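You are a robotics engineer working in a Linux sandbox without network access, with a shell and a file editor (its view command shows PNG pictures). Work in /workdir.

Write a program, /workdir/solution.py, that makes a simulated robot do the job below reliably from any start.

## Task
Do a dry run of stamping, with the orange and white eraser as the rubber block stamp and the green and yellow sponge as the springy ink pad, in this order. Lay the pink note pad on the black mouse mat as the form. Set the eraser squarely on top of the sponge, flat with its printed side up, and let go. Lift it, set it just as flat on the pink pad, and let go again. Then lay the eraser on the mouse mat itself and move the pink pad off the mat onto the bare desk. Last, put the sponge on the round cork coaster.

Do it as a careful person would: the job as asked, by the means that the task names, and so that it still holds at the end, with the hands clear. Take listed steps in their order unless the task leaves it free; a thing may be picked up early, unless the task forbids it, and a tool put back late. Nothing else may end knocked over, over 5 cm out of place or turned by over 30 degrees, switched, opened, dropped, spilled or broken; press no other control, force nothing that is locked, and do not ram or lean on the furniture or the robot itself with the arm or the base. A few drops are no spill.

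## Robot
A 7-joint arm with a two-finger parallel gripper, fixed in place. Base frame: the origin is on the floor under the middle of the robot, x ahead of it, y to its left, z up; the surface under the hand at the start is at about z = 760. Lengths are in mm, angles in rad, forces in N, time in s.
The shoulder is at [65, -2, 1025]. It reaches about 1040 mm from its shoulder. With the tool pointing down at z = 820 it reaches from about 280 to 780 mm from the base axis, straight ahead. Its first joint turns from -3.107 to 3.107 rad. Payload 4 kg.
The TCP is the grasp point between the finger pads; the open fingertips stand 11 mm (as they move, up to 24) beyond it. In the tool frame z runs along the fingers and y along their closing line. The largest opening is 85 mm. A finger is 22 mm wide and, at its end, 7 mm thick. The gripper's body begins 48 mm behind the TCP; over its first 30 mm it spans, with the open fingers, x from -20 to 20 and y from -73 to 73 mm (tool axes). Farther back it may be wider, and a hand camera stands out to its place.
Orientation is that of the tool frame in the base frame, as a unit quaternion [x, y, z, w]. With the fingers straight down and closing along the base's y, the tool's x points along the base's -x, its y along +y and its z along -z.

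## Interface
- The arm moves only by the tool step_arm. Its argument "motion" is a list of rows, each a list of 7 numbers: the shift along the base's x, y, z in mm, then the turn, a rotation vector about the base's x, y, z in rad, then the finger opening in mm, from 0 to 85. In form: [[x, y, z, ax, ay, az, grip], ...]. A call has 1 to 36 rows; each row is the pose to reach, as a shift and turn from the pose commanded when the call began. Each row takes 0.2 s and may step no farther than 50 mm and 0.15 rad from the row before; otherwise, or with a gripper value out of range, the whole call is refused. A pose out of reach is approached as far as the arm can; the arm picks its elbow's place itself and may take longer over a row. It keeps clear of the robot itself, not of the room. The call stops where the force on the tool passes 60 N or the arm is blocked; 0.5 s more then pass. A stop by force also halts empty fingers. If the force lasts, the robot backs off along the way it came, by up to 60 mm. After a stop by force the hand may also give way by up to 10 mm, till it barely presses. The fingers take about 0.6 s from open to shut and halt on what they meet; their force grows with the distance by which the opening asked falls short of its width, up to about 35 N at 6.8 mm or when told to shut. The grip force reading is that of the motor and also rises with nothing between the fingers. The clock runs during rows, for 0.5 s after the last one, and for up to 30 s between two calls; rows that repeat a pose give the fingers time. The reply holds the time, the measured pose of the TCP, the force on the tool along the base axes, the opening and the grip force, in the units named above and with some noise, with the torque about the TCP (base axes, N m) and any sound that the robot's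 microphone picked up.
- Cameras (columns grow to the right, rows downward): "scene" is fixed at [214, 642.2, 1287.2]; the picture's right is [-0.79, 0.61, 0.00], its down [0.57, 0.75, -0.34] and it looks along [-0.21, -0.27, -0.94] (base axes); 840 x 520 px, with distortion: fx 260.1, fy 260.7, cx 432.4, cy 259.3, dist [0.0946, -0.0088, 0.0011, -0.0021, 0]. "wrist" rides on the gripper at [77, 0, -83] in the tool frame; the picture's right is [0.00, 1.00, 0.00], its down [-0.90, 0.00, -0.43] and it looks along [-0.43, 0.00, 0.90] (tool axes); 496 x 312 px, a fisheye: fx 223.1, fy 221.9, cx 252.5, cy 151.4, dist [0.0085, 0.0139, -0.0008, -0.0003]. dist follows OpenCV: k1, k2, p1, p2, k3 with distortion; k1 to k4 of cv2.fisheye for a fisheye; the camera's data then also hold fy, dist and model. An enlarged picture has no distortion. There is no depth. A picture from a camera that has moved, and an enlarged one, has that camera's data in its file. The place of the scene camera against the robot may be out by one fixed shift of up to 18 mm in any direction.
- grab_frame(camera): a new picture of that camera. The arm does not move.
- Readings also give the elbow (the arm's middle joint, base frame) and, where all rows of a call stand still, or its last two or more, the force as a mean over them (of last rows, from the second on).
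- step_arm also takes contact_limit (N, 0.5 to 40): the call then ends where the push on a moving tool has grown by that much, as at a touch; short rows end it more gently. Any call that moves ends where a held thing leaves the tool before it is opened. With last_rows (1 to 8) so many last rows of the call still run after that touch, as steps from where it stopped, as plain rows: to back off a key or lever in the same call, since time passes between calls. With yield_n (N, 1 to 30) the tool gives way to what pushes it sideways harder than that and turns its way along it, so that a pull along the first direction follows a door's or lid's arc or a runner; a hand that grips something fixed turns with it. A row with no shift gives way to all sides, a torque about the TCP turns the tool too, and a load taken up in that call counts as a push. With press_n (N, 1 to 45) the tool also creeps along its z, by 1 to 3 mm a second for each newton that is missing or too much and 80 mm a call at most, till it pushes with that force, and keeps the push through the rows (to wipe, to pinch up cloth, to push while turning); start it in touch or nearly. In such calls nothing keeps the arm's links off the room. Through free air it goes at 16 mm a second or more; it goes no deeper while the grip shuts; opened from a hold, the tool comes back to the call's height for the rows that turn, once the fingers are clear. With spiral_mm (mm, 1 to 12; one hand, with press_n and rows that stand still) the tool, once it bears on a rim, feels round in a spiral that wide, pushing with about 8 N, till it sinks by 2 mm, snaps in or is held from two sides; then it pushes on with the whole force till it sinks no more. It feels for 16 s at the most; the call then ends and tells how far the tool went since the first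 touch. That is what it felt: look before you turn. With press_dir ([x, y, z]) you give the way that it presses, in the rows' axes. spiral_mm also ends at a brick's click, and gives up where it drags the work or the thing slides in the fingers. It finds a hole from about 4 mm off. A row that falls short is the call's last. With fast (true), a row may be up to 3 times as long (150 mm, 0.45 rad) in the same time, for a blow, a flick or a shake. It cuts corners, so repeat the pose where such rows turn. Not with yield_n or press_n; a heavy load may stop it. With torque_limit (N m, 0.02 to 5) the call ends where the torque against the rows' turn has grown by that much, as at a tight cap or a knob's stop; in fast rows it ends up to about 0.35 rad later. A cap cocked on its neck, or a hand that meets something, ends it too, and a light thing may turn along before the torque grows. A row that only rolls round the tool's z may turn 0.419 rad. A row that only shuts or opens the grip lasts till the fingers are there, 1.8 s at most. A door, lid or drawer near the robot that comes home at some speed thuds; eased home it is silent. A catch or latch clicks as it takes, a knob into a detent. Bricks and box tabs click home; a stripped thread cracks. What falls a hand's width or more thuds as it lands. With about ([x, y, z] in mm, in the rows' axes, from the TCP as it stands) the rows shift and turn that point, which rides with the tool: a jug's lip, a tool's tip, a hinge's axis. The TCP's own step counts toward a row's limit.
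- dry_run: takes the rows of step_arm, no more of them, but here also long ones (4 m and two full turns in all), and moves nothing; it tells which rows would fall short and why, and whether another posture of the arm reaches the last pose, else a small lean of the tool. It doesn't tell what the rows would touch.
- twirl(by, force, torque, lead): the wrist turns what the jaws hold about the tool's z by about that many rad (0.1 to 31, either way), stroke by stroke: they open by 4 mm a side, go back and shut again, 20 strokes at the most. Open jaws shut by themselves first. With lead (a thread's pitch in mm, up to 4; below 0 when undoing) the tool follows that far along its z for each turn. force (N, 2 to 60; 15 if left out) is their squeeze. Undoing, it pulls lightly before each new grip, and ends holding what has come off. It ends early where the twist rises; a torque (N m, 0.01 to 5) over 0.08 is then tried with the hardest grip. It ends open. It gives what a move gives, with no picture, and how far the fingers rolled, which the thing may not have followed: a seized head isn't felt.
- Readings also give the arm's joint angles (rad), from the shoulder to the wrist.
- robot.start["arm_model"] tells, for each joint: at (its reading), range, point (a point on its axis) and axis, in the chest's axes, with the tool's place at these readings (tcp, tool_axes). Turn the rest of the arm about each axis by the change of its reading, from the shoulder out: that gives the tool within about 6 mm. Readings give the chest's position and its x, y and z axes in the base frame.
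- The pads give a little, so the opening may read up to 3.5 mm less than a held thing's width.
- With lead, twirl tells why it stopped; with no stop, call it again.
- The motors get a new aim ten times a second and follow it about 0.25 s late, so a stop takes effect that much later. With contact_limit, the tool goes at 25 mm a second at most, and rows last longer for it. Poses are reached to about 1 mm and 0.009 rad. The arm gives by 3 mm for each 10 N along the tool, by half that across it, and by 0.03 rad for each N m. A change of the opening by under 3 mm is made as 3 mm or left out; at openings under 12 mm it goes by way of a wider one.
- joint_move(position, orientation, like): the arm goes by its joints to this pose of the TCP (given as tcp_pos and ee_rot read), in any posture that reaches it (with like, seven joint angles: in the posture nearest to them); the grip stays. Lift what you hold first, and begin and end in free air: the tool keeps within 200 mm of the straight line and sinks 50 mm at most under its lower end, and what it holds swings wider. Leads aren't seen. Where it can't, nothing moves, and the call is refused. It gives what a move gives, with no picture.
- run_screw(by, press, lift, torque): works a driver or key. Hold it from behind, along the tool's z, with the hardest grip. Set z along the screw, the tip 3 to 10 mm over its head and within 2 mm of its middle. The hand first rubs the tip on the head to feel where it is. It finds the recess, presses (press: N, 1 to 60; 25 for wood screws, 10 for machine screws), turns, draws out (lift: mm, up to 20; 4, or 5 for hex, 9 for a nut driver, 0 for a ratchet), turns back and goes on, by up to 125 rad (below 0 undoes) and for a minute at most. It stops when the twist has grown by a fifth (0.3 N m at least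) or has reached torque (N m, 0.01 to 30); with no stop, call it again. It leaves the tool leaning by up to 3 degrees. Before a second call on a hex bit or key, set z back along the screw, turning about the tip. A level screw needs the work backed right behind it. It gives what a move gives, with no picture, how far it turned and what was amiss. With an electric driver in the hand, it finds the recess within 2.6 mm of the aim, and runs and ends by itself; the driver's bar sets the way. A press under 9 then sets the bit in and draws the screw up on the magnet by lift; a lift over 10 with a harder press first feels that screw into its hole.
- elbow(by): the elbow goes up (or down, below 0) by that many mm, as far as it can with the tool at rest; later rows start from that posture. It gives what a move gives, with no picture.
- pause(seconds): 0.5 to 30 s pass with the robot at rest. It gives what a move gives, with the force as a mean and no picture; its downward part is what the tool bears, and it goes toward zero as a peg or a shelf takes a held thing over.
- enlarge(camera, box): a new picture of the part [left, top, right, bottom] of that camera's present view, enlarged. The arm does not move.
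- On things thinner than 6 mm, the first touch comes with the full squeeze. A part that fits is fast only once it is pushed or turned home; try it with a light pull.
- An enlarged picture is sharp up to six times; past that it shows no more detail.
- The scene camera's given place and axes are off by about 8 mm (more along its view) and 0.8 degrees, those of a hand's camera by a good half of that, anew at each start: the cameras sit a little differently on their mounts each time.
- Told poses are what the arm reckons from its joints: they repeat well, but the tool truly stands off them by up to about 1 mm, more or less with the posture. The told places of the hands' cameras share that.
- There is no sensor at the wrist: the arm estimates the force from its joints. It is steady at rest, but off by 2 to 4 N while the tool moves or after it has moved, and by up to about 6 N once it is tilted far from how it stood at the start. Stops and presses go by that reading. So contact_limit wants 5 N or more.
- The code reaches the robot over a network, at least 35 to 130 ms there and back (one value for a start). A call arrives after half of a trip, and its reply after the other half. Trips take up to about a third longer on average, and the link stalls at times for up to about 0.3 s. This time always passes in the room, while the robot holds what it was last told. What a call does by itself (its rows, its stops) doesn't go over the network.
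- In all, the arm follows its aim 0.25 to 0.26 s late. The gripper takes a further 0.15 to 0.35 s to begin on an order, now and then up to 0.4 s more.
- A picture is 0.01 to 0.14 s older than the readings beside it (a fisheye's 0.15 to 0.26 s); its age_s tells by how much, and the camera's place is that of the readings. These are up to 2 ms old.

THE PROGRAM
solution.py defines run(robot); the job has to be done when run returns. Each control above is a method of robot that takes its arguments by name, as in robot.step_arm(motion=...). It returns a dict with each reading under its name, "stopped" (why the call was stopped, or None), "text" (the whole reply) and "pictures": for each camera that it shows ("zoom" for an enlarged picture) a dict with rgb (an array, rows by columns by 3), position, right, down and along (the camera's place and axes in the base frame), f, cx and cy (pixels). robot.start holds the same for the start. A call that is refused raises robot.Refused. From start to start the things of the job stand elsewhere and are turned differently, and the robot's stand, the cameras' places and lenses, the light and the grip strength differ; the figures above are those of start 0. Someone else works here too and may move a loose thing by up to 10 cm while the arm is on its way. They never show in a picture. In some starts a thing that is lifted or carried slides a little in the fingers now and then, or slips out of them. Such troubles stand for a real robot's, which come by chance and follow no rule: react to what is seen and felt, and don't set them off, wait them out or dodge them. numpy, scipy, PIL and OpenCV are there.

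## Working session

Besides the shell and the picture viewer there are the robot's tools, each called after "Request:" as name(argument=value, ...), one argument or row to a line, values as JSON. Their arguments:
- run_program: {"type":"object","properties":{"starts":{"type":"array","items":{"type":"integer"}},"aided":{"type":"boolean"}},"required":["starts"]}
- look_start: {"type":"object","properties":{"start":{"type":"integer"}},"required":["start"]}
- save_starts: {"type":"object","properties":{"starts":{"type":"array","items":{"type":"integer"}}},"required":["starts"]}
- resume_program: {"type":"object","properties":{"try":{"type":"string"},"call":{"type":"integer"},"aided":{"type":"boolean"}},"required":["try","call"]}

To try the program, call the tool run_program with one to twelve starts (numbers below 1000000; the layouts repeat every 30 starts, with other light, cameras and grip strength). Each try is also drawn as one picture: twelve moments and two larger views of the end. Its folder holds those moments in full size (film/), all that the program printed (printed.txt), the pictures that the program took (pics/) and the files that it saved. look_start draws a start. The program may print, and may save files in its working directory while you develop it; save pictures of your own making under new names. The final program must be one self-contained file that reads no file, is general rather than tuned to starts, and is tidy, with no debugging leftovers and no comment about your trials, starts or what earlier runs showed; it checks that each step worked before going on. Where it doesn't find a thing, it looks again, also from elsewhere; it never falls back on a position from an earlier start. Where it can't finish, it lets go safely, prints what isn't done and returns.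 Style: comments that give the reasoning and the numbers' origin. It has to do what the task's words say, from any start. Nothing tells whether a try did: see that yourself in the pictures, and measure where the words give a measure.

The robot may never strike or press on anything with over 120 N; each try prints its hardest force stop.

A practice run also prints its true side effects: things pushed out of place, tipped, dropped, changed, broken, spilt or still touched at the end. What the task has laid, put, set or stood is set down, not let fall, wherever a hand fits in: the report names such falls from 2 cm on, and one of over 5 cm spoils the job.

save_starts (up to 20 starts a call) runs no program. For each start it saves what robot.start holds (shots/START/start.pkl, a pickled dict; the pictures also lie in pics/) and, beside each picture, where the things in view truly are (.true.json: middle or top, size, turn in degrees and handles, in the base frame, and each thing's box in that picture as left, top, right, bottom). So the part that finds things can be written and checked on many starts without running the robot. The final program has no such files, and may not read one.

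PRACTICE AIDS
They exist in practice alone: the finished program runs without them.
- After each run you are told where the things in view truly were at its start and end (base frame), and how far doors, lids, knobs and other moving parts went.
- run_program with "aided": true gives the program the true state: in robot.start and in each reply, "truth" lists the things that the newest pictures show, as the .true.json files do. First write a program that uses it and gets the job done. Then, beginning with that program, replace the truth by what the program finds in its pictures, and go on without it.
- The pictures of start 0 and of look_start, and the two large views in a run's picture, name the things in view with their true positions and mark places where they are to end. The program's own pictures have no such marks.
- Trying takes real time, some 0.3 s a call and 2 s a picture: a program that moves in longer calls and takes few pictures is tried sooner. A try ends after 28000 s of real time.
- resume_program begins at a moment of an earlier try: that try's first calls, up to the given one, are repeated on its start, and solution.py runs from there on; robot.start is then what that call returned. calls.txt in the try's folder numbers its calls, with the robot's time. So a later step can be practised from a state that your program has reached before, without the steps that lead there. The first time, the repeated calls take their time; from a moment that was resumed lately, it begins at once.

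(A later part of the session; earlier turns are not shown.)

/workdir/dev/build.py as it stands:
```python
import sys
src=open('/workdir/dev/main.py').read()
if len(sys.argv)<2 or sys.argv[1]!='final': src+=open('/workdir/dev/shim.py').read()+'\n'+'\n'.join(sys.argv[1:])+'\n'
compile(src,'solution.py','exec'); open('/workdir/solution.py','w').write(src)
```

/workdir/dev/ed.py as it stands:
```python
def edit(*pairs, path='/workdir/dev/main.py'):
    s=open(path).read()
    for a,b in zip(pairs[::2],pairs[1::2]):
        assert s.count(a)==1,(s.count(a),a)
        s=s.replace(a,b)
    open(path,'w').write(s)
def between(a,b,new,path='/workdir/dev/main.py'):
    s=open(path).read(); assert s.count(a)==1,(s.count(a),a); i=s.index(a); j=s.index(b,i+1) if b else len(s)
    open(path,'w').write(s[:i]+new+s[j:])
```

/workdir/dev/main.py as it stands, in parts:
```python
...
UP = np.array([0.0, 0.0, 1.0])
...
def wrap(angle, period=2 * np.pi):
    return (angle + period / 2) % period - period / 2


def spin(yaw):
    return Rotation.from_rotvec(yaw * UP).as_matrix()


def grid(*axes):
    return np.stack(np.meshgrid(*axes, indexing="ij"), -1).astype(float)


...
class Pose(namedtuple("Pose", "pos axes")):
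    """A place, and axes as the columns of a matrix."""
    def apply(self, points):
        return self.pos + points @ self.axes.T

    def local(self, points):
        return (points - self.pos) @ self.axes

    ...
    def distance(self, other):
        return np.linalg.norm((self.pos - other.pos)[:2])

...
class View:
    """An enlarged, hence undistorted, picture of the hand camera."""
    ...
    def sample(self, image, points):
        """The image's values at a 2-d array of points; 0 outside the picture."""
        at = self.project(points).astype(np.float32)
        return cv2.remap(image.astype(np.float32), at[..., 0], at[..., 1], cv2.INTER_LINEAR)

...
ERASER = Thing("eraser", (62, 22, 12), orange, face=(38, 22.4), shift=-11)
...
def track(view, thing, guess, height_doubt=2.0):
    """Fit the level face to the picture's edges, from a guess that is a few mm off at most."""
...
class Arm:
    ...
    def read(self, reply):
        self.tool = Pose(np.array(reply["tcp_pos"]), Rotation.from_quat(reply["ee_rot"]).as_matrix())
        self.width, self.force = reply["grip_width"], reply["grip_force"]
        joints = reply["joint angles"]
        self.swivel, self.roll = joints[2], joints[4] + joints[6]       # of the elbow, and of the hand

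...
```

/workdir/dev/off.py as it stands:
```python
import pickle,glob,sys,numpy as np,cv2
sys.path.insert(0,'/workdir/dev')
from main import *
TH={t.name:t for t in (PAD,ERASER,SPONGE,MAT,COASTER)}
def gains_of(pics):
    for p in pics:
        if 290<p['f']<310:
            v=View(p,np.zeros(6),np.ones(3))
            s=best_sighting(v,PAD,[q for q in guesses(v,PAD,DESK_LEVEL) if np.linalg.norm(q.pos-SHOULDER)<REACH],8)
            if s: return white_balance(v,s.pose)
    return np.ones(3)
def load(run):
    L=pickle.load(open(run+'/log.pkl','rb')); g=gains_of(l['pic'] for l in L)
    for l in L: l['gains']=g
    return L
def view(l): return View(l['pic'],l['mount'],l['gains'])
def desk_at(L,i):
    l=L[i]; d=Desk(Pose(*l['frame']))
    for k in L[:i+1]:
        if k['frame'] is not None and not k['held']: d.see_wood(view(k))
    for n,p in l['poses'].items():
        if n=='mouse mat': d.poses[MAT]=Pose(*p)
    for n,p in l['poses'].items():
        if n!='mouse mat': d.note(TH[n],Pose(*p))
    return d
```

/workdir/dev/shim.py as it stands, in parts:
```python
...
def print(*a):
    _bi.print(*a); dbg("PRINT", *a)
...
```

View /workdir/dev/v.png

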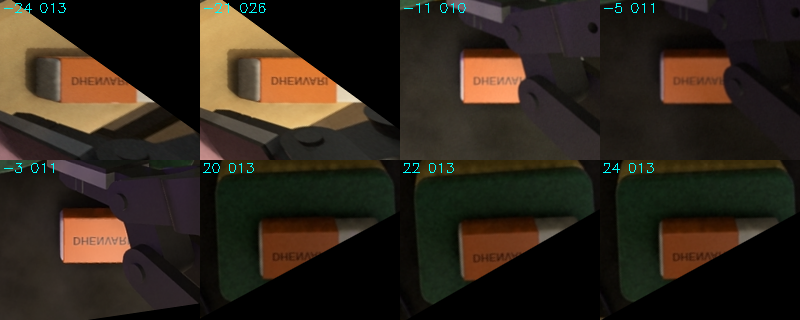

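```bash
cd /workdir; cat dev/ed.py; python3 - <<'E'
import sys; sys.path.insert(0,'dev')
from ed import edit
edit('''def guesses(view, thing, level):
''','''def stands_out_white(view, sleeve):
    """How well a white block shows ahead of a sleeve; `sleeve` is the pose of the middle of its top.

    White is much bluer than the desk. So is the floor past its edge, but that goes on beyond the block.
    """
    # The block is 23 mm square, with its middle 30 from the sleeve's: one arc lies on it and one round it.
    arc = np.array([spin(turn)[:, 0] for turn in np.linspace(-2, 2, 21)])
    white = view.b * (view.red < 0.22) * (view.blue > -0.3)
    inner, outer = view.sample(white, sleeve.apply(np.array([6 * arc, 20 * arc]) + [30, 0, 0]))
    return np.minimum(inner, np.abs(inner - outer)).mean()


def guesses(view, thing, level):
''')
edit('''        if thing is ERASER:
            # Its x points to the white end, which is much bluer than anything that it may lie on.
            ends = np.outer([1, -1], np.linspace(23, 36, 9))[..., None] * [1, 0, 0]
            white = view.sample(view.b * (view.red < 0.22) * (view.blue > -0.3), patch.apply(ends)).mean(1)
            patch = Pose(patch.pos, spin(yaw + np.pi * white.argmax()))
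''','''        if thing is ERASER:     # its x points to the white end
            patch = max(patch, Pose(patch.pos, spin(yaw + np.pi)), key=lambda pose: stands_out_white(view, pose))
''')
E
cat > dev/t39.py <<'E'
import sys; sys.path.insert(0,'/workdir/dev')
from off import *
R=pickle.load(open('dev/ends.pkl','rb'))
bad=[];M=[]
for r in R:
    v=View(r['pic'],r['mount'],r['g']); p=Pose(*r['pose'])
    ss=[track(v,ERASER,q,0) for q in guesses(v,ERASER,p.pos[2])]
    ss=[s for s in ss if s.fit>0.45 and s.pose.distance(p)<30]
    s=max(ss,key=lambda s:s.fit,default=None)
    if not s or abs(wrap(s.pose.yaw-p.yaw))>1: bad.append((r['run'][5:],r['i'],s and round(float(s.fit),2)))
    sl=Pose(p.apply(ERASER.middle),p.axes); a,b=stands_out_white(v,sl),stands_out_white(v,Pose(sl.pos,spin(sl.yaw+np.pi))); M.append((a,b))
    if '205' in r['run']: print(r['i'],round(a),round(b),end=' | ')
M=np.array(M); print(); print(bad); print('ratio<1.5:',np.sum(M[:,0]<1.5*M[:,1]),'ratio<2:',np.sum(M[:,0]<2*M[:,1]))
E
python3 dev/t39.py
```

```text
def edit(*pairs, path='/workdir/dev/main.py'):
    s=open(path).read()
    for a,b in zip(pairs[::2],pairs[1::2]):
        assert s.count(a)==1,(s.count(a),a)
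        s=s.replace(a,b)
    open(path,'w').write(s)
def between(a,b,new,path='/workdir/dev/main.py'):
    s=open(path).read(); assert s.count(a)==1,(s.count(a),a); i=s.index(a); j=s.index(b,i+1) if b else len(s)
    open(path,'w').write(s[:i]+new+s[j:])
7 143 36 | 8 155 41 | 9 163 49 | 11 157 3 | 12 148 24 | 15 121 35 | 17 121 35 | 18 93 39 | 20 121 35 | 21 98 38 | 23 129 37 | 24 96 35 | 
[('013_start31', 11, 0.69), ('013_start38', 29, 0.61), ('013_start44', 10, 0.67), ('026_start151', 22, 0.75), ('038_start164', 18, 1.0), ('038_start168', 19, 1.0)]
ratio<1.5: 7 ratio<2: 8
```

```bash
cd /workdir; cat > dev/t40.py <<'E'
import sys; sys.path.insert(0,'/workdir/dev')
from off import *
R=pickle.load(open('dev/ends.pkl','rb')); out=[]
for r in R:
    if (r['run'][5:],r['i']) not in [('038_start164',18),('038_start168',19),('013_start44',10),('013_start38',29)]: continue
    v=View(r['pic'],r['mount'],r['g']); p=Pose(*r['pose'])
    pts=p.apply(grid(np.arange(-40,40,0.4),np.arange(-70,50,0.4),[12])[:,:,0][...,[1,0,2]])
    out.append(np.ascontiguousarray(v.sample(v.rgb,pts)[...,::-1].astype(np.uint8)))
    sl=Pose(p.apply(ERASER.middle),p.axes)
    print(r['run'],r['old_ok'],[round(float(stands_out_white(v,q))) for q in (sl,Pose(sl.pos,spin(sl.yaw+np.pi)))],[ (np.round(p.local(q.pos)),round(float(wrap(q.yaw-p.yaw)),1)) for q in guesses(v,ERASER,p.pos[2]) if q.distance(p)<40])
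cv2.imwrite('dev/v.png',np.hstack(out))
E
python3 dev/t40.py
```

```text
runs/013_start38 False [13, 0] [(array([-21.,   1.,   0.]), 3.1), (array([-21.,   8.,   0.]), 3.1)]
runs/013_start44 True [19, 18] [(array([-22.,  -0.,   0.]), -3.1), (array([-22.,   7.,   0.]), -3.1), (array([-14.,  -0.,   0.]), -3.1), (array([-14.,   8.,   0.]), -3.1)]
runs/038_start164 True [9, 8] [(array([-22.,  -2.,   0.]), -3.1), (array([-22.,   4.,   0.]), -3.1)]
runs/038_start168 True [6, 0] [(array([-22.,   0.,   0.]), -3.1), (array([-22.,   7.,   0.]), -3.1)]
```

View /workdir/dev/v.png

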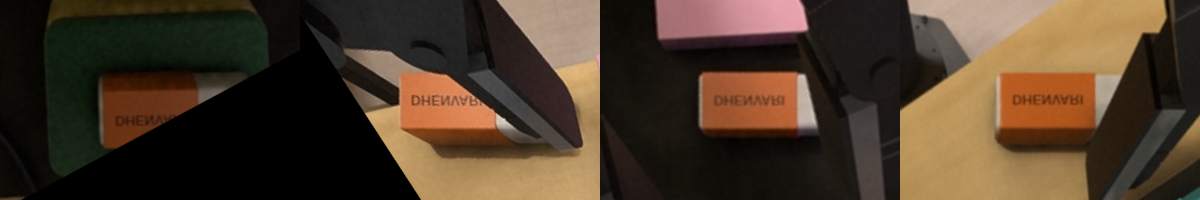

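```bash
cd /workdir; python3 - <<'E'
import sys; sys.path.insert(0,'dev')
from ed import between
between('''    # The block is 23 mm square''','''

def guesses''','''    # The block lies 19 to 42 ahead and is 22 wide. Fingers often hide its far end, so the near one counts more.
    on_it = grid(np.geomspace(2, 18, 9) + 19, [-5, 5], [0]).reshape(-1, 3)
    white = view.b * (view.red < 0.22) * (view.blue > -0.3)
    inner, beside = view.sample(white, sleeve.apply(np.array([on_it, on_it * [1, 4, 0]])))
    return np.minimum(inner, np.abs(inner - beside)).mean()
''')
E
python3 dev/t39.py
```

```text
7 137 38 | 8 152 34 | 9 159 64 | 11 161 7 | 12 145 19 | 15 125 29 | 17 127 36 | 18 108 25 | 20 126 35 | 21 113 26 | 23 134 38 | 24 112 27 | 
[('013_start31', 11, 0.69)]
ratio<1.5: 2 ratio<2: 7
```

```bash
cd /workdir; python3 dev/t33.py runs/041_start209 60 65 81 85 | grep -v "    g \|wood-ish"; cat dev/t30.py | head -40
```

```text
gains [1.028 1.    0.973]
    (array([178.8, 560.2, 760. ]), np.float64(0.59))
    sleeve [array([0.35, 0.43, 0.51]), array([-0.5 , -0.38, -0.28]), array([118.97, 136.76, 154.95])]
    (array([174. , 562.9, 760. ]), np.float64(0.53))
    sleeve [array([0.33, 0.62, 0.67]), array([-1.  , -0.82, -0.25]), array([53.74, 58.59, 98.86])]
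    (array([182.5, 558.5, 760. ]), np.float64(0.59))
    sleeve [array([0.49, 0.62, 0.7 ]), array([-1.13, -0.87, -0.4 ]), array([51.14, 55.19, 80.3 ])]
    None
import sys; sys.path.insert(0,'/workdir/dev')
from off import *
from collections import defaultdict
from multiprocessing import Pool
N={"note pad":"sticky notes","eraser":"eraser","sponge":"sponge"}
def variants(v,th,p):
    s=track(v,th,p,height_doubt=4); near=s.pose.distance(p)<6
    out={'now':near and s.seen.reshape(2,-1).sum(1).min()>=4}
    col=th.colour(v)
    for d in (3,5,8):
        ends=v.sample(col,s.pose.apply(th.rim+d*th.normals)).ravel()<0.5
        out[f'd{d}']=near and (s.seen&ends).reshape(2,-1).sum(1).min()>=4
    ends=v.sample(col,s.pose.apply(th.rim+3*th.normals)).ravel()<0.5
    out['d3n4']=s.pose.distance(p)<4 and (s.seen&ends).reshape(2,-1).sum(1).min()>=4
    out['d3c6']=near and (s.seen&ends).reshape(2,-1).sum(1).min()>=6
    for d in (5,7):
        o=(v.sample(col,p.apply(th.rim+d*th.normals)).ravel()>0.5)&(v.sample(col,p.apply(th.rim+d*th.normals-th.height*UP)).ravel()>0.5)
        i=v.sample(col,p.apply(th.rim-d*th.normals)).ravel()>0.5
        out[f'spill{d}']=out['now'] and o.sum()<=2
        out[f'only{d}']=o.sum()<=2 and i.reshape(2,-1).sum(1).min()>=4
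    return out
def one(run):
    rng=np.random.default_rng(1); R=defaultdict(lambda: defaultdict(int))
    L=pickle.load(open(run+'/log.pkl','rb'))
    for l in L:
        if not l['poses'] or not l['truth'] or l['box']!=CLOSE: continue
        if not any(k in l['name'] for k in('pick','bring')): continue
        v=View(l['pic'],l['mount'],l.get('gains',np.ones(3))); T={t['name']:t for t in l['truth']}
        for n,tn in N.items():
            th=TH[n]
            if n not in l['poses'] or tn not in T: continue
            held=l['held']==n
            if held and n=='sponge': continue
            p=Pose(*l['held_pose']) if held else Pose(*l['poses'][n])
            if np.linalg.norm(p.pos+[0,0,th.height/2]-T[tn]['centre'])>5: continue
            px=v.project(p.pos); 
            if not (100<px[0]<400 and 80<px[1]<420): continue
            if not held and best_sighting(v,th,[p],0) and best_sighting(v,th,[p],0).fit>0.7: kind='whole'
            else: kind='held' if held else 'part'
            for off in (0,12,25):
```

View /workdir/dev/v.png

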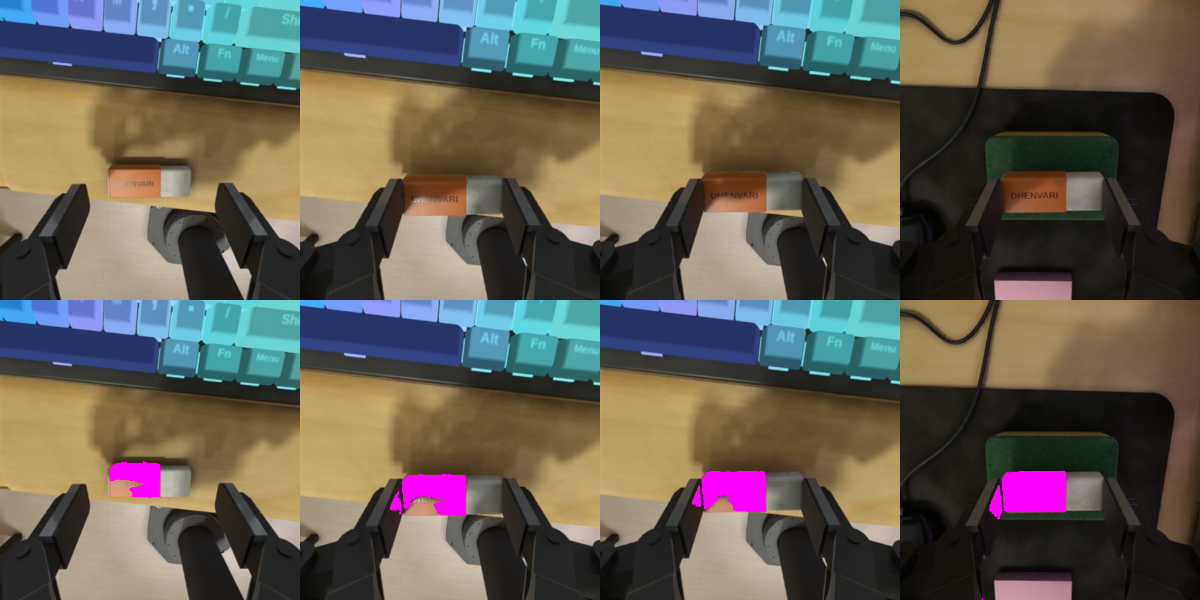

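```bash
cd /workdir; python3 - <<'E'
s=open('dev/t30.py').read()
i=s.index("    for d in (3,5,8):"); j=s.index("    return out")
s=s[:i]+'''    a=v.sample(col,s.pose.apply(th.rim+5*th.normals)[None])[0]<0.5
    out['d5']=near and (s.seen&a).reshape(2,-1).sum(1).min()>=4
    for d in (3,5):
        b=v.sample(col,s.pose.apply(th.rim+d*th.normals-th.height*UP)[None])[0]<0.5
        out[f'foot{d}']=near and (s.seen&(a|b)).reshape(2,-1).sum(1).min()>=4
'''+s[j:]
open('dev/t41.py','w').write(s)
E
tail -22 dev/t41.py; time OMP_NUM_THREADS=1 python3 dev/t41.py | cut -c1-150
```

```text
            if n not in l['poses'] or tn not in T: continue
            held=l['held']==n
            if held and n=='sponge': continue
            p=Pose(*l['held_pose']) if held else Pose(*l['poses'][n])
            if np.linalg.norm(p.pos+[0,0,th.height/2]-T[tn]['centre'])>5: continue
            px=v.project(p.pos); 
            if not (100<px[0]<400 and 80<px[1]<420): continue
            if not held and best_sighting(v,th,[p],0) and best_sighting(v,th,[p],0).fit>0.7: kind='whole'
            else: kind='held' if held else 'part'
            for off in (0,12,25):
                a=rng.uniform(0,6.3); q=p.shifted(off*np.array([np.cos(a),np.sin(a),0]))
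                k=(n,kind if off==0 else 'any',off); R[k]['n']+=1
                for name,ok in variants(v,th,q).items(): R[k][name]+=bool(ok)
    return {k:dict(v) for k,v in R.items()}
if __name__=='__main__':
    runs=glob.glob('/workdir/runs/038_*')+glob.glob('/workdir/runs/026_*')+glob.glob('/workdir/runs/022_*')+glob.glob('/workdir/runs/016_*')
    R=defaultdict(lambda: defaultdict(int))
    with Pool(4) as P:
        for r in P.map(one,runs):
            for k,v in r.items():
                for a,b in v.items(): R[k][a]+=b
    for k in sorted(R): print(k,dict(R[k]))
('eraser', 'any', 12) {'n': 312, 'now': 226, 'd5': 6, 'foot3': 11, 'foot5': 11}
('eraser', 'any', 25) {'n': 312, 'now': 72, 'd5': 0, 'foot3': 0, 'foot5': 0}
('eraser', 'held', 0) {'n': 171, 'now': 169, 'd5': 168, 'foot3': 169, 'foot5': 169}
('eraser', 'part', 0) {'n': 23, 'now': 15, 'd5': 15, 'foot3': 15, 'foot5': 15}
('eraser', 'whole', 0) {'n': 118, 'now': 118, 'd5': 118, 'foot3': 118, 'foot5': 118}
('note pad', 'any', 12) {'n': 204, 'now': 45, 'd5': 6, 'foot3': 6, 'foot5': 6}
('note pad', 'any', 25) {'n': 204, 'now': 31, 'd5': 4, 'foot3': 4, 'foot5': 4}
('note pad', 'held', 0) {'n': 47, 'now': 47, 'd5': 47, 'foot3': 47, 'foot5': 47}
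('note pad', 'part', 0) {'n': 52, 'now': 52, 'd5': 52, 'foot3': 52, 'foot5': 52}
('note pad', 'whole', 0) {'n': 105, 'now': 105, 'd5': 105, 'foot3': 105, 'foot5': 105}
('sponge', 'any', 12) {'n': 123, 'now': 44, 'd5': 2, 'foot3': 8, 'foot5': 8}
('sponge', 'any', 25) {'n': 123, 'now': 19, 'd5': 0, 'foot3': 0, 'foot5': 0}
('sponge', 'part', 0) {'n': 74, 'now': 74, 'd5': 74, 'foot3': 74, 'foot5': 74}
('sponge', 'whole', 0) {'n': 49, 'now': 49, 'd5': 49, 'foot3': 49, 'foot5': 49}
real	0m25.221s
user	0m46.966s
sys	0m1.034s
```

```bash
cd /workdir; python3 - <<'E'
import sys; sys.path.insert(0,'dev')
from ed import edit
edit('''    # Print and grain make edges too, so only those count at which the colour ends.
    ends = view.sample(thing.colour(view), sighting.pose.apply(thing.rim + 5 * thing.normals)[None])[0] < 0.5
''','''    # Print and grain make edges too, so only those count past which the colour ends: at once, or below the side.
    past = thing.rim + 5 * thing.normals
    ends = view.sample(thing.colour(view), sighting.pose.apply(np.array([past, past * [1, 1, 0]]))).min(0) < 0.5
''')
E
python3 dev/build.py final; awk 'length>120' solution.py; cp solution.py dev/final_042.py; md5sum solution.py; diff dev/final_040.py solution.py; python3 -c "import ast;ast.parse(open('solution.py').read())"
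```

```text
92fb4018797f92864185da2b2771235c  solution.py
250a251,262
> def stands_out_white(view, sleeve):
>     """How well a white block shows ahead of a sleeve; `sleeve` is the pose of the middle of its top.
> 
>     White is much bluer than the desk. So is the floor past its edge, but that goes on beyond the block.
>     """
>     # The block lies 19 to 42 ahead and is 22 wide. Fingers often hide its far end, so the near one counts more.
>     on_it = grid(np.geomspace(2, 18, 9) + 19, [-5, 5], [0]).reshape(-1, 3)
>     white = view.b * (view.red < 0.22) * (view.blue > -0.3)
>     inner, beside = view.sample(white, sleeve.apply(np.array([on_it, on_it * [1, 4, 0]])))
>     return np.minimum(inner, np.abs(inner - beside)).mean()
> 
> 
264,268c276,277
<         if thing is ERASER:
<             # Its x points to the white end, which is much bluer than anything that it may lie on.
<             ends = np.outer([1, -1], np.linspace(23, 36, 9))[..., None] * [1, 0, 0]
<             white = view.sample(view.b * (view.red < 0.22) * (view.blue > -0.3), patch.apply(ends)).mean(1)
<             patch = Pose(patch.pos, spin(yaw + np.pi * white.argmax()))
---
>         if thing is ERASER:     # its x points to the white end
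>             patch = max(patch, Pose(patch.pos, spin(yaw + np.pi)), key=lambda pose: stands_out_white(view, pose))
292,293c301,303
<     # Print and grain make edges too, so only those count at which the colour ends.
<     ends = view.sample(thing.colour(view), sighting.pose.apply(thing.rim + 5 * thing.normals)[None])[0] < 0.5
---
>     # Print and grain make edges too, so only those count past which the colour ends: at once, or below the side.
>     past = thing.rim + 5 * thing.normals
>     ends = view.sample(thing.colour(view), sighting.pose.apply(np.array([past, past * [1, 1, 0]]))).min(0) < 0.5
```

Request:
run_program(
  starts=[205,209,212,213,214,215,216,217,218,219,220,221],
  aided=false,
)

```text
start 205: the program ran to its end; ended at 269 s after 140 calls; force stops 0; side effects: none; picture: runs/042_start205/film.png
truly, at the start (base frame, mm): sticky notes middle [350.0, 421.0, 765.0], turned -45.0 degrees; mouse mat middle [611.0, 339.0, 761.0], turned -46.0 degrees; eraser middle [262.0, 484.0, 766.0], turned 10.0 degrees; sponge middle [700.0, 346.0, 779.0]; plywood desk top [601.0, 530.0, 760.0], turned -45.0 degrees; coaster middle [56.0, 769.0, 763.0], turned -48.0 degrees; left key middle [349.0, 513.0, 785.0], slid to -0.0 (shut 0.0, open 4.0); second ctrl key middle [330.0, 531.0, 785.0], slid to -0.0 (shut 0.0, open 4.0); down key middle [362.0, 499.0, 785.0], slid to -0.0 (shut 0.0, open 4.0); menu key middle [313.0, 548.0, 785.0], slid to -0.0 (shut 0.0, open 4.0); right key middle [376.0, 486.0, 785.0], slid to -0.0 (shut 0.0, open 4.0); fn key middle [296.0, 564.0, 785.0], slid to -0.0 (shut 0.0, open 4.0); number pad zero key middle [400.0, 463.0, 785.0], slid to -0.0 (shut 0.0, open 4.0); second shift key middle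 [333.0, 555.0, 786.0], slid to -0.0 (shut 0.0, open 4.0); up key middle [375.0, 513.0, 786.0], slid to -0.0 (shut 0.0, open 4.0); second alt key middle [279.0, 581.0, 785.0], slid to -0.0 (shut 0.0, open 4.0)
truly, at the end (base frame, mm): sticky notes middle [353.0, 422.0, 765.0], turned -44.0 degrees; mouse mat middle [611.0, 339.0, 761.0], turned -46.0 degrees; eraser middle [632.0, 307.0, 769.0], turned -44.0 degrees; sponge middle [57.0, 768.0, 782.0]; plywood desk top [601.0, 530.0, 760.0], turned -45.0 degrees; coaster middle [55.0, 768.0, 763.0], turned -48.0 degrees; right mouse button middle [565.0, 380.0, 789.0], slid to -0.0 (shut 0.0, open 1.0); computer mouse middle [533.0, 364.0, 783.0], turned -45.0 degrees; scroll wheel middle [554.0, 390.0, 786.0], turned to -0.0 degrees (shut 0.0, open 360.0); left mouse button middle [542.0, 400.0, 789.0], slid to -0.0 (shut 0.0, open 1.0); forward thumb button middle [517.0, 394.0, 784.0], slid to -0.0 (shut 0.0, open 1.0); number pad enter key middle [440.0, 436.0, 786.0], slid to -0.0 (shut 0.0, open 4.0); number pad plus key middle [467.0, 463.0, 788.0], slid to -0.0 (shut 0.0, open 4.0); number pad minus key middle [487.0, 484.0, 790.0], slid to -0.0 (shut 0.0, open 4.0); lock key middle [504.0, 501.0, 791.0], slid to -0.0 (shut 0.0, open 4.0); computer glass door middle [834.0, 295.0, 996.0], turned to 0.0 degrees (shut 0.0, open 48.0)
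truly, parts that move: left key slides from 0 (shut) to 4 (open) mm: -0 at the start, -0 to -0 on the way, -0 at the end; second ctrl key slides from 0 (shut) to 4 (open) mm: -0 at the start, -0 to -0 on the way, -0 at the end; down key slides from 0 (shut) to 4 (open) mm: -0 at the start, -0 to -0 on the way, -0 at the end; menu key slides from 0 (shut) to 4 (open) mm: -0 at the start, -0 to -0 on the way, -0 at the end; right key slides from 0 (shut) to 4 (open) mm: -0 at the start, -0 to -0 on the way, -0 at the end; fn key slides from 0 (shut) to 4 (open) mm: -0 at the start, -0 to -0 on the way, -0 at the end; number pad zero key slides from 0 (shut) to 4 (open) mm: -0 at the start, -0 to -0 on the way, -0 at the end; second shift key slides from 0 (shut) to 4 (open) mm: -0 at the start, -0 to -0 on the way, -0 at the end
Mishap: the eraser is no longer where it was
Done.

start 209: the program ran to its end; ended at 305 s after 161 calls; force stops 0; side effects: none; picture: runs/042_start209/film.png
truly, at the start (base frame, mm): sticky notes middle [314.0, 456.0, 765.0], turned -45.0 degrees; mouse mat middle [575.0, 374.0, 761.0], turned -46.0 degrees; eraser middle [178.0, 563.0, 766.0], turned -39.0 degrees; sponge middle [665.0, 382.0, 779.0]; plywood desk top [565.0, 566.0, 760.0], turned -45.0 degrees; coaster middle [78.0, 873.0, 763.0], turned 44.0 degrees; second ctrl key middle [294.0, 567.0, 785.0], slid to -0.0 (shut 0.0, open 4.0); menu key middle [277.0, 583.0, 785.0], slid to -0.0 (shut 0.0, open 4.0); left key middle [313.0, 548.0, 785.0], slid to -0.0 (shut 0.0, open 4.0); fn key middle [260.0, 600.0, 785.0], slid to -0.0 (shut 0.0, open 4.0); down key middle [327.0, 535.0, 785.0], slid to -0.0 (shut 0.0, open 4.0); second alt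 key middle [243.0, 617.0, 785.0], slid to -0.0 (shut 0.0, open 4.0); right key middle [340.0, 522.0, 785.0], slid to -0.0 (shut 0.0, open 4.0); second shift key middle [297.0, 590.0, 786.0], slid to -0.0 (shut 0.0, open 4.0); slash key middle [272.0, 615.0, 786.0], slid to -0.0 (shut 0.0, open 4.0); up key middle [340.0, 549.0, 786.0], slid to -0.0 (shut 0.0, open 4.0)
truly, at the end (base frame, mm): sticky notes middle [319.0, 454.0, 765.0], turned -45.0 degrees; mouse mat middle [576.0, 374.0, 761.0], turned -46.0 degrees; eraser middle [620.0, 324.0, 769.0], turned -44.0 degrees; sponge middle [81.0, 874.0, 782.0]; plywood desk top [565.0, 566.0, 760.0], turned -45.0 degrees; coaster middle [78.0, 872.0, 763.0], turned 43.0 degrees; right mouse button middle [529.0, 415.0, 789.0], slid to -0.0 (shut 0.0, open 1.0); scroll wheel middle [518.0, 425.0, 786.0], turned to -0.0 degrees (shut 0.0, open 360.0); computer mouse middle [498.0, 400.0, 783.0], turned -45.0 degrees; left mouse button middle [507.0, 435.0, 789.0], slid to -0.0 (shut 0.0, open 1.0); forward thumb button middle [481.0, 429.0, 784.0], slid to -0.0 (shut 0.0, open 1.0); computer glass door middle [799.0, 331.0, 996.0], turned to 0.0 degrees (shut 0.0, open 48.0); number pad plus key middle [431.0, 499.0, 788.0], slid to -0.0 (shut 0.0, open 4.0); number pad enter key middle [405.0, 472.0, 786.0], slid to -0.0 (shut 0.0, open 4.0); number pad minus key middle [451.0, 519.0, 790.0], slid to -0.0 (shut 0.0, open 4.0); lock key middle [468.0, 537.0, 791.0], slid to -0.0 (shut 0.0, open 4.0)
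truly, parts that move: second ctrl key slides from 0 (shut) to 4 (open) mm: -0 at the start, -0 to -0 on the way, -0 at the end; menu key slides from 0 (shut) to 4 (open) mm: -0 at the start, -0 to -0 on the way, -0 at the end; left key slides from 0 (shut) to 4 (open) mm: -0 at the start, -0 to -0 on the way, -0 at the end; fn key slides from 0 (shut) to 4 (open) mm: -0 at the start, -0 to -0 on the way, -0 at the end; down key slides from 0 (shut) to 4 (open) mm: -0 at the start, -0 to -0 on the way, -0 at the end; second alt key slides from 0 (shut) to 4 (open) mm: -0 at the start, -0 to -0 on the way, -0 at the end; right key slides from 0 (shut) to 4 (open) mm: -0 at the start, -0 to -0 on the way, -0 at the end; second shift key slides from 0 (shut) to 4 (open) mm: -0 at the start, -0 to -0 on the way, -0 at the end
Mishap: stopped in row 8: the held thing left the tool; the commanded pose is now the measured one
Mishap: stopped in row 17: the held thing left the tool; the commanded pose is now the measured one
Done.

start 212: the program ran to its end; ended at 268 s after 144 calls; force stops 0; side effects: none; picture: runs/042_start212/film.png
truly, at the start (base frame, mm): sticky notes middle [385.0, 386.0, 765.0], turned -45.0 degrees; mouse mat middle [646.0, 304.0, 761.0], turned -46.0 degrees; eraser middle [209.0, 521.0, 766.0], turned -55.0 degrees; sponge middle [735.0, 311.0, 779.0]; plywood desk top [636.0, 495.0, 760.0], turned -45.0 degrees; coaster middle [169.0, 810.0, 763.0], turned -151.0 degrees; alt key middle [212.0, 646.0, 785.0], slid to -0.0 (shut 0.0, open 4.0); sys key middle [195.0, 663.0, 785.0], slid to -0.0 (shut 0.0, open 4.0); ctrl key middle [178.0, 679.0, 785.0], slid to -0.0 (shut 0.0, open 4.0); space key middle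 [263.0, 596.0, 785.0], slid to -0.0 (shut 0.0, open 4.0); z key middle [220.0, 665.0, 786.0], slid to -0.0 (shut 0.0, open 4.0); x key middle [234.0, 651.0, 786.0], slid to -0.0 (shut 0.0, open 4.0); shift key middle [198.0, 686.0, 786.0], slid to -0.0 (shut 0.0, open 4.0); c key middle [247.0, 638.0, 786.0], slid to -0.0 (shut 0.0, open 4.0); v key middle [261.0, 625.0, 786.0], slid to -0.0 (shut 0.0, open 4.0); b key middle [275.0, 611.0, 786.0], slid to -0.0 (shut 0.0, open 4.0)
truly, at the end (base frame, mm): sticky notes middle [388.0, 383.0, 765.0], turned -44.0 degrees; mouse mat middle [646.0, 304.0, 761.0], turned -46.0 degrees; eraser middle [669.0, 277.0, 769.0], turned -44.0 degrees; sponge middle [173.0, 811.0, 782.0]; plywood desk top [636.0, 495.0, 760.0], turned -45.0 degrees; coaster middle [168.0, 809.0, 763.0], turned -151.0 degrees; right mouse button middle [600.0, 345.0, 789.0], slid to -0.0 (shut 0.0, open 1.0); scroll wheel middle [589.0, 355.0, 786.0], turned to -0.0 degrees (shut 0.0, open 360.0); computer mouse middle [568.0, 329.0, 783.0], turned -45.0 degrees; left mouse button middle [577.0, 365.0, 789.0], slid to -0.0 (shut 0.0, open 1.0); back thumb button middle [542.0, 347.0, 784.0], slid to -0.0 (shut 0.0, open 1.0); forward thumb button middle [552.0, 359.0, 784.0], slid to -0.0 (shut 0.0, open 1.0); number pad plus key middle [502.0, 428.0, 788.0], slid to -0.0 (shut 0.0, open 4.0); number pad enter key middle [475.0, 401.0, 786.0], slid to -0.0 (shut 0.0, open 4.0); number pad minus key middle [522.0, 449.0, 790.0], slid to -0.0 (shut 0.0, open 4.0); lock key middle [539.0, 466.0, 791.0], slid to -0.0 (shut 0.0, open 4.0)
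truly, parts that move: alt key slides from 0 (shut) to 4 (open) mm: -0 at the start, -0 to -0 on the way, -0 at the end; sys key slides from 0 (shut) to 4 (open) mm: -0 at the start, -0 to -0 on the way, -0 at the end; ctrl key slides from 0 (shut) to 4 (open) mm: -0 at the start, -0 to -0 on the way, -0 at the end; space key slides from 0 (shut) to 4 (open) mm: -0 at the start, -0 to -0 on the way, -0 at the end; z key slides from 0 (shut) to 4 (open) mm: -0 at the start, -0 to -0 on the way, -0 at the end; x key slides from 0 (shut) to 4 (open) mm: -0 at the start, -0 to -0 on the way, -0 at the end; shift key slides from 0 (shut) to 4 (open) mm: -0 at the start, -0 to -0 on the way, -0 at the end; c key slides from 0 (shut) to 4 (open) mm: -0 at the start, -0 to -0 on the way, -0 at the end
Mishap: stopped in row 7: the held thing left the tool; the commanded pose is now the measured one
Done.

start 213: the program ran to its end; ended at 250 s after 130 calls; force stops 0; side effects: none; picture: runs/042_start213/film.png
truly, at the start (base frame, mm): sticky notes middle [350.0, 350.0, 765.0], turned -45.0 degrees; mouse mat middle [611.0, 268.0, 761.0], turned -46.0 degrees; eraser middle [198.0, 481.0, 766.0], turned -75.0 degrees; sponge middle [700.0, 276.0, 779.0]; plywood desk top [601.0, 460.0, 760.0], turned -45.0 degrees; coaster middle [103.0, 750.0, 763.0], turned -48.0 degrees; second ctrl key middle [330.0, 461.0, 785.0], slid to -0.0 (shut 0.0, open 4.0); left key middle [348.0, 442.0, 785.0], slid to -0.0 (shut 0.0, open 4.0); menu key middle [313.0, 477.0, 785.0], slid to -0.0 (shut 0.0, open 4.0); down key middle [362.0, 429.0, 785.0], slid to -0.0 (shut 0.0, open 4.0); fn key middle [296.0, 494.0, 785.0], slid to -0.0 (shut 0.0,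 open 4.0); right key middle [376.0, 416.0, 785.0], slid to -0.0 (shut 0.0, open 4.0); second shift key middle [333.0, 484.0, 786.0], slid to -0.0 (shut 0.0, open 4.0); up key middle [375.0, 442.0, 786.0], slid to -0.0 (shut 0.0, open 4.0); second alt key middle [279.0, 511.0, 785.0], slid to -0.0 (shut 0.0, open 4.0); slash key middle [307.0, 509.0, 786.0], slid to -0.0 (shut 0.0, open 4.0)
truly, at the end (base frame, mm): sticky notes middle [355.0, 346.0, 765.0], turned -45.0 degrees; mouse mat middle [611.0, 268.0, 761.0], turned -46.0 degrees; eraser middle [636.0, 237.0, 769.0], turned 135.0 degrees; sponge middle [108.0, 749.0, 782.0]; plywood desk top [601.0, 460.0, 760.0], turned -45.0 degrees; coaster middle [103.0, 749.0, 763.0], turned -48.0 degrees; right mouse button middle [565.0, 309.0, 789.0], slid to -0.0 (shut 0.0, open 1.0); scroll wheel middle [553.0, 319.0, 786.0], turned to -0.0 degrees (shut 0.0, open 360.0); computer mouse middle [533.0, 294.0, 783.0], turned -45.0 degrees; left mouse button middle [542.0, 329.0, 789.0], slid to -0.0 (shut 0.0, open 1.0); forward thumb button middle [517.0, 323.0, 784.0], slid to -0.0 (shut 0.0, open 1.0); number pad plus key middle [467.0, 393.0, 788.0], slid to -0.0 (shut 0.0, open 4.0); number pad enter key middle [440.0, 366.0, 786.0], slid to -0.0 (shut 0.0, open 4.0); number pad minus key middle [487.0, 413.0, 790.0], slid to -0.0 (shut 0.0, open 4.0); lock key middle [504.0, 430.0, 791.0], slid to -0.0 (shut 0.0, open 4.0); monitor power button middle [706.0, 447.0, 945.0], slid to -0.0 (shut 0.0, open 2.0)
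truly, parts that move: second ctrl key slides from 0 (shut) to 4 (open) mm: -0 at the start, -0 to -0 on the way, -0 at the end; left key slides from 0 (shut) to 4 (open) mm: -0 at the start, -0 to -0 on the way, -0 at the end; menu key slides from 0 (shut) to 4 (open) mm: -0 at the start, -0 to -0 on the way, -0 at the end; down key slides from 0 (shut) to 4 (open) mm: -0 at the start, -0 to -0 on the way, -0 at the end; fn key slides from 0 (shut) to 4 (open) mm: -0 at the start, -0 to -0 on the way, -0 at the end; right key slides from 0 (shut) to 4 (open) mm: -0 at the start, -0 to -0 on the way, -0 at the end; second shift key slides from 0 (shut) to 4 (open) mm: -0 at the start, -0 to -0 on the way, -0 at the end; up key slides from 0 (shut) to 4 (open) mm: -0 at the start, -0 to -0 on the way, -0 at the end
Done.

start 214: the program ran to its end; ended at 292 s after 150 calls; force stops 0; side effects: none; picture: runs/042_start214/film.png
truly, at the start (base frame, mm): sticky notes middle [279.0, 421.0, 765.0], turned -45.0 degrees; mouse mat middle [540.0, 339.0, 761.0], turned -46.0 degrees; eraser middle [191.0, 502.0, 766.0], turned -45.0 degrees; sponge middle [629.0, 347.0, 779.0]; plywood desk top [530.0, 531.0, 760.0], turned -45.0 degrees; coaster middle [95.0, 872.0, 763.0], turned 148.0 degrees; intake fan middle [795.0, 75.0, 865.0], turned to -0.0 degrees (shut 0.0, open 360.0); computer glass door middle [764.0, 296.0, 996.0], turned to 0.0 degrees (shut 0.0, open 48.0); computer mouse middle [462.0, 365.0, 783.0], turned -45.0 degrees; right mouse button middle [494.0, 380.0, 789.0], slid to -0.0 (shut 0.0, open 1.0); scroll wheel middle [483.0, 390.0, 786.0], turned to -0.0 degrees (shut 0.0, open 360.0); left mouse button middle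 [471.0, 400.0, 789.0], slid to -0.0 (shut 0.0, open 1.0); dust filter tray middle [823.0, 231.0, 775.0], slid to 0.0 (shut 0.0, open 190.0); processor fan middle [885.0, 256.0, 1070.0], turned to 0.0 degrees (shut 0.0, open 360.0); desktop computer middle [861.0, 205.0, 982.0], turned -45.0 degrees; number pad enter key middle [369.0, 436.0, 786.0], slid to -0.0 (shut 0.0, open 4.0)
truly, at the end (base frame, mm): sticky notes middle [285.0, 420.0, 765.0], turned -135.0 degrees; mouse mat middle [540.0, 339.0, 761.0], turned -46.0 degrees; eraser middle [566.0, 307.0, 769.0], turned 135.0 degrees; sponge middle [100.0, 872.0, 782.0]; plywood desk top [530.0, 531.0, 760.0], turned -45.0 degrees; coaster middle [95.0, 872.0, 763.0], turned 148.0 degrees; right mouse button middle [494.0, 380.0, 789.0], slid to -0.0 (shut 0.0, open 1.0); computer mouse middle [462.0, 365.0, 783.0], turned -45.0 degrees; scroll wheel middle [483.0, 390.0, 786.0], turned to -0.0 degrees (shut 0.0, open 360.0); left mouse button middle [471.0, 400.0, 789.0], slid to -0.0 (shut 0.0, open 1.0); back thumb button middle [436.0, 382.0, 784.0], slid to -0.0 (shut 0.0, open 1.0); forward thumb button middle [446.0, 394.0, 784.0], slid to -0.0 (shut 0.0, open 1.0); number pad enter key middle [369.0, 436.0, 786.0], slid to -0.0 (shut 0.0, open 4.0); number pad plus key middle [396.0, 464.0, 788.0], slid to -0.0 (shut 0.0, open 4.0); number pad minus key middle [416.0, 484.0, 790.0], slid to -0.0 (shut 0.0, open 4.0); computer glass door middle [764.0, 296.0, 996.0], turned to 0.0 degrees (shut 0.0, open 48.0)
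truly, parts that move: intake fan turns from 0 (shut) to 360 (open) degrees: -0 at the start, -0 to -0 on the way, -0 at the end; computer glass door turns from 0 (shut) to 48 (open) degrees: 0 at the start, 0 to 0 on the way, 0 at the end; right mouse button slides from 0 (shut) to 1 (open) mm: -0 at the start, -0 to -0 on the way, -0 at the end; scroll wheel turns from 0 (shut) to 360 (open) degrees: -0 at the start, -0 to -0 on the way, -0 at the end; left mouse button slides from 0 (shut) to 1 (open) mm: -0 at the start, -0 to -0 on the way, -0 at the end; dust filter tray slides from 0 (shut) to 190 (open) mm: 0 at the start, 0 to 0 on the way, 0 at the end; processor fan turns from 0 (shut) to 360 (open) degrees: 0 at the start, 0 to 0 on the way, 0 at the end; number pad enter key slides from 0 (shut) to 4 (open) mm: -0 at the start, -0 to -0 on the way, -0 at the end
Mishap: the note pad is no longer where it was
Mishap: stopped in row 7: the held thing left the tool; the commanded pose is now the measured one
Done.

start 215: the program ran to its end; ended at 261 s after 131 calls; force stops 0; side effects: none; picture: runs/042_start215/film.png
truly, at the start (base frame, mm): sticky notes middle [385.0, 244.0, 765.0], turned -45.0 degrees; mouse mat middle [646.0, 162.0, 761.0], turned -46.0 degrees; eraser middle [282.0, 323.0, 766.0], turned -158.0 degrees; sponge middle [735.0, 170.0, 779.0]; plywood desk top [636.0, 354.0, 760.0], turned -45.0 degrees; coaster middle [216.0, 716.0, 763.0], turned -136.0 degrees; number pad enter key middle [475.0, 260.0, 786.0], slid to -0.0 (shut 0.0, open 4.0); number pad plus key middle [502.0, 287.0, 788.0], slid to -0.0 (shut 0.0, open 4.0); number pad three key middle [469.0, 280.0, 786.0], slid to -0.0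 (shut 0.0, open 4.0); number pad six key middle [482.0, 293.0, 787.0], slid to -0.0 (shut 0.0, open 4.0); number pad dot key middle [455.0, 266.0, 785.0], slid to -0.0 (shut 0.0, open 4.0); number pad nine key middle [495.0, 307.0, 788.0], slid to -0.0 (shut 0.0, open 4.0); number pad two key middle [455.0, 293.0, 786.0], slid to -0.0 (shut 0.0, open 4.0); number pad five key middle [468.0, 307.0, 787.0], slid to -0.0 (shut 0.0, open 4.0); number pad minus key middle [522.0, 307.0, 790.0], slid to -0.0 (shut 0.0, open 4.0); number pad eight key middle [482.0, 320.0, 788.0], slid to -0.0 (shut 0.0, open 4.0)
truly, at the end (base frame, mm): sticky notes middle [390.0, 244.0, 765.0], turned -44.0 degrees; mouse mat middle [646.0, 162.0, 761.0], turned -46.0 degrees; eraser middle [674.0, 126.0, 769.0], turned 136.0 degrees; sponge middle [222.0, 718.0, 782.0]; plywood desk top [636.0, 354.0, 760.0], turned -45.0 degrees; coaster middle [216.0, 716.0, 763.0], turned -136.0 degrees; right mouse button middle [600.0, 203.0, 789.0], slid to -0.0 (shut 0.0, open 1.0); computer mouse middle [568.0, 188.0, 783.0], turned -45.0 degrees; left mouse button middle [577.0, 223.0, 789.0], slid to -0.0 (shut 0.0, open 1.0); number pad plus key middle [502.0, 287.0, 788.0], slid to -0.0 (shut 0.0, open 4.0); number pad enter key middle [475.0, 260.0, 786.0], slid to -0.0 (shut 0.0, open 4.0); number pad minus key middle [522.0, 307.0, 790.0], slid to -0.0 (shut 0.0, open 4.0); lock key middle [539.0, 324.0, 791.0], slid to -0.0 (shut 0.0, open 4.0); computer glass door middle [870.0, 119.0, 996.0], turned to 0.0 degrees (shut 0.0, open 48.0); number pad six key middle [482.0, 293.0, 787.0], slid to -0.0 (shut 0.0, open 4.0); number pad three key middle [469.0, 280.0, 786.0], slid to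 -0.0 (shut 0.0, open 4.0)
truly, parts that move: number pad enter key slides from 0 (shut) to 4 (open) mm: -0 at the start, -0 to -0 on the way, -0 at the end; number pad plus key slides from 0 (shut) to 4 (open) mm: -0 at the start, -0 to -0 on the way, -0 at the end; number pad three key slides from 0 (shut) to 4 (open) mm: -0 at the start, -0 to -0 on the way, -0 at the end; number pad six key slides from 0 (shut) to 4 (open) mm: -0 at the start, -0 to -0 on the way, -0 at the end; number pad dot key slides from 0 (shut) to 4 (open) mm: -0 at the start, -0 to -0 on the way, -0 at the end; number pad nine key slides from 0 (shut) to 4 (open) mm: -0 at the start, -0 to -0 on the way, -0 at the end; number pad two key slides from 0 (shut) to 4 (open) mm: -0 at the start, -0 to -0 on the way, -0 at the end; number pad five key slides from 0 (shut) to 4 (open) mm: -0 at the start, -0 to -0 on the way, -0 at the end
Done.

start 216: the program ran to its end; ended at 246 s after 131 calls; force stops 0; side effects: none; picture: runs/042_start216/film.png
truly, at the start (base frame, mm): sticky notes middle [350.0, 421.0, 765.0], turned -45.0 degrees; mouse mat middle [611.0, 339.0, 761.0], turned -46.0 degrees; eraser middle [80.0, 656.0, 766.0], turned -53.0 degrees; sponge middle [700.0, 347.0, 779.0]; plywood desk top [601.0, 531.0, 760.0], turned -45.0 degrees; coaster middle [95.0, 781.0, 763.0], turned -45.0 degrees; number pad dot key middle [420.0, 443.0, 785.0], slid to -0.0 (shut 0.0, open 4.0); number pad zero key middle [399.0, 463.0, 785.0], slid to -0.0 (shut 0.0, open 4.0); right key middle [376.0, 486.0, 785.0], slid to -0.0 (shut 0.0, open 4.0); number pad enter key middle [440.0, 436.0, 786.0], slid to -0.0 (shut 0.0, open 4.0); down key middle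 [362.0, 500.0, 785.0], slid to -0.0 (shut 0.0, open 4.0); number pad two key middle [419.0, 470.0, 786.0], slid to -0.0 (shut 0.0, open 4.0); number pad three key middle [433.0, 457.0, 786.0], slid to -0.0 (shut 0.0, open 4.0); number pad one key middle [406.0, 483.0, 786.0], slid to -0.0 (shut 0.0, open 4.0); left key middle [348.0, 513.0, 785.0], slid to -0.0 (shut 0.0, open 4.0); up key middle [375.0, 513.0, 786.0], slid to -0.0 (shut 0.0, open 4.0)
truly, at the end (base frame, mm): sticky notes middle [354.0, 419.0, 765.0], turned -45.0 degrees; mouse mat middle [611.0, 339.0, 761.0], turned -46.0 degrees; eraser middle [633.0, 308.0, 769.0], turned -44.0 degrees; sponge middle [94.0, 784.0, 782.0]; plywood desk top [601.0, 531.0, 760.0], turned -45.0 degrees; coaster middle [95.0, 781.0, 763.0], turned -45.0 degrees; right mouse button middle [565.0, 380.0, 789.0], slid to -0.0 (shut 0.0, open 1.0); scroll wheel middle [553.0, 390.0, 786.0], turned to -0.0 degrees (shut 0.0, open 360.0); computer mouse middle [533.0, 365.0, 783.0], turned -45.0 degrees; left mouse button middle [542.0, 400.0, 789.0], slid to -0.0 (shut 0.0, open 1.0); back thumb button middle [506.0, 382.0, 784.0], slid to -0.0 (shut 0.0, open 1.0); forward thumb button middle [517.0, 394.0, 784.0], slid to -0.0 (shut 0.0, open 1.0); number pad enter key middle [440.0, 436.0, 786.0], slid to -0.0 (shut 0.0, open 4.0); number pad plus key middle [467.0, 464.0, 788.0], slid to -0.0 (shut 0.0, open 4.0); number pad minus key middle [487.0, 484.0, 790.0], slid to -0.0 (shut 0.0, open 4.0); lock key middle [504.0, 501.0, 791.0], slid to -0.0 (shut 0.0, open 4.0)
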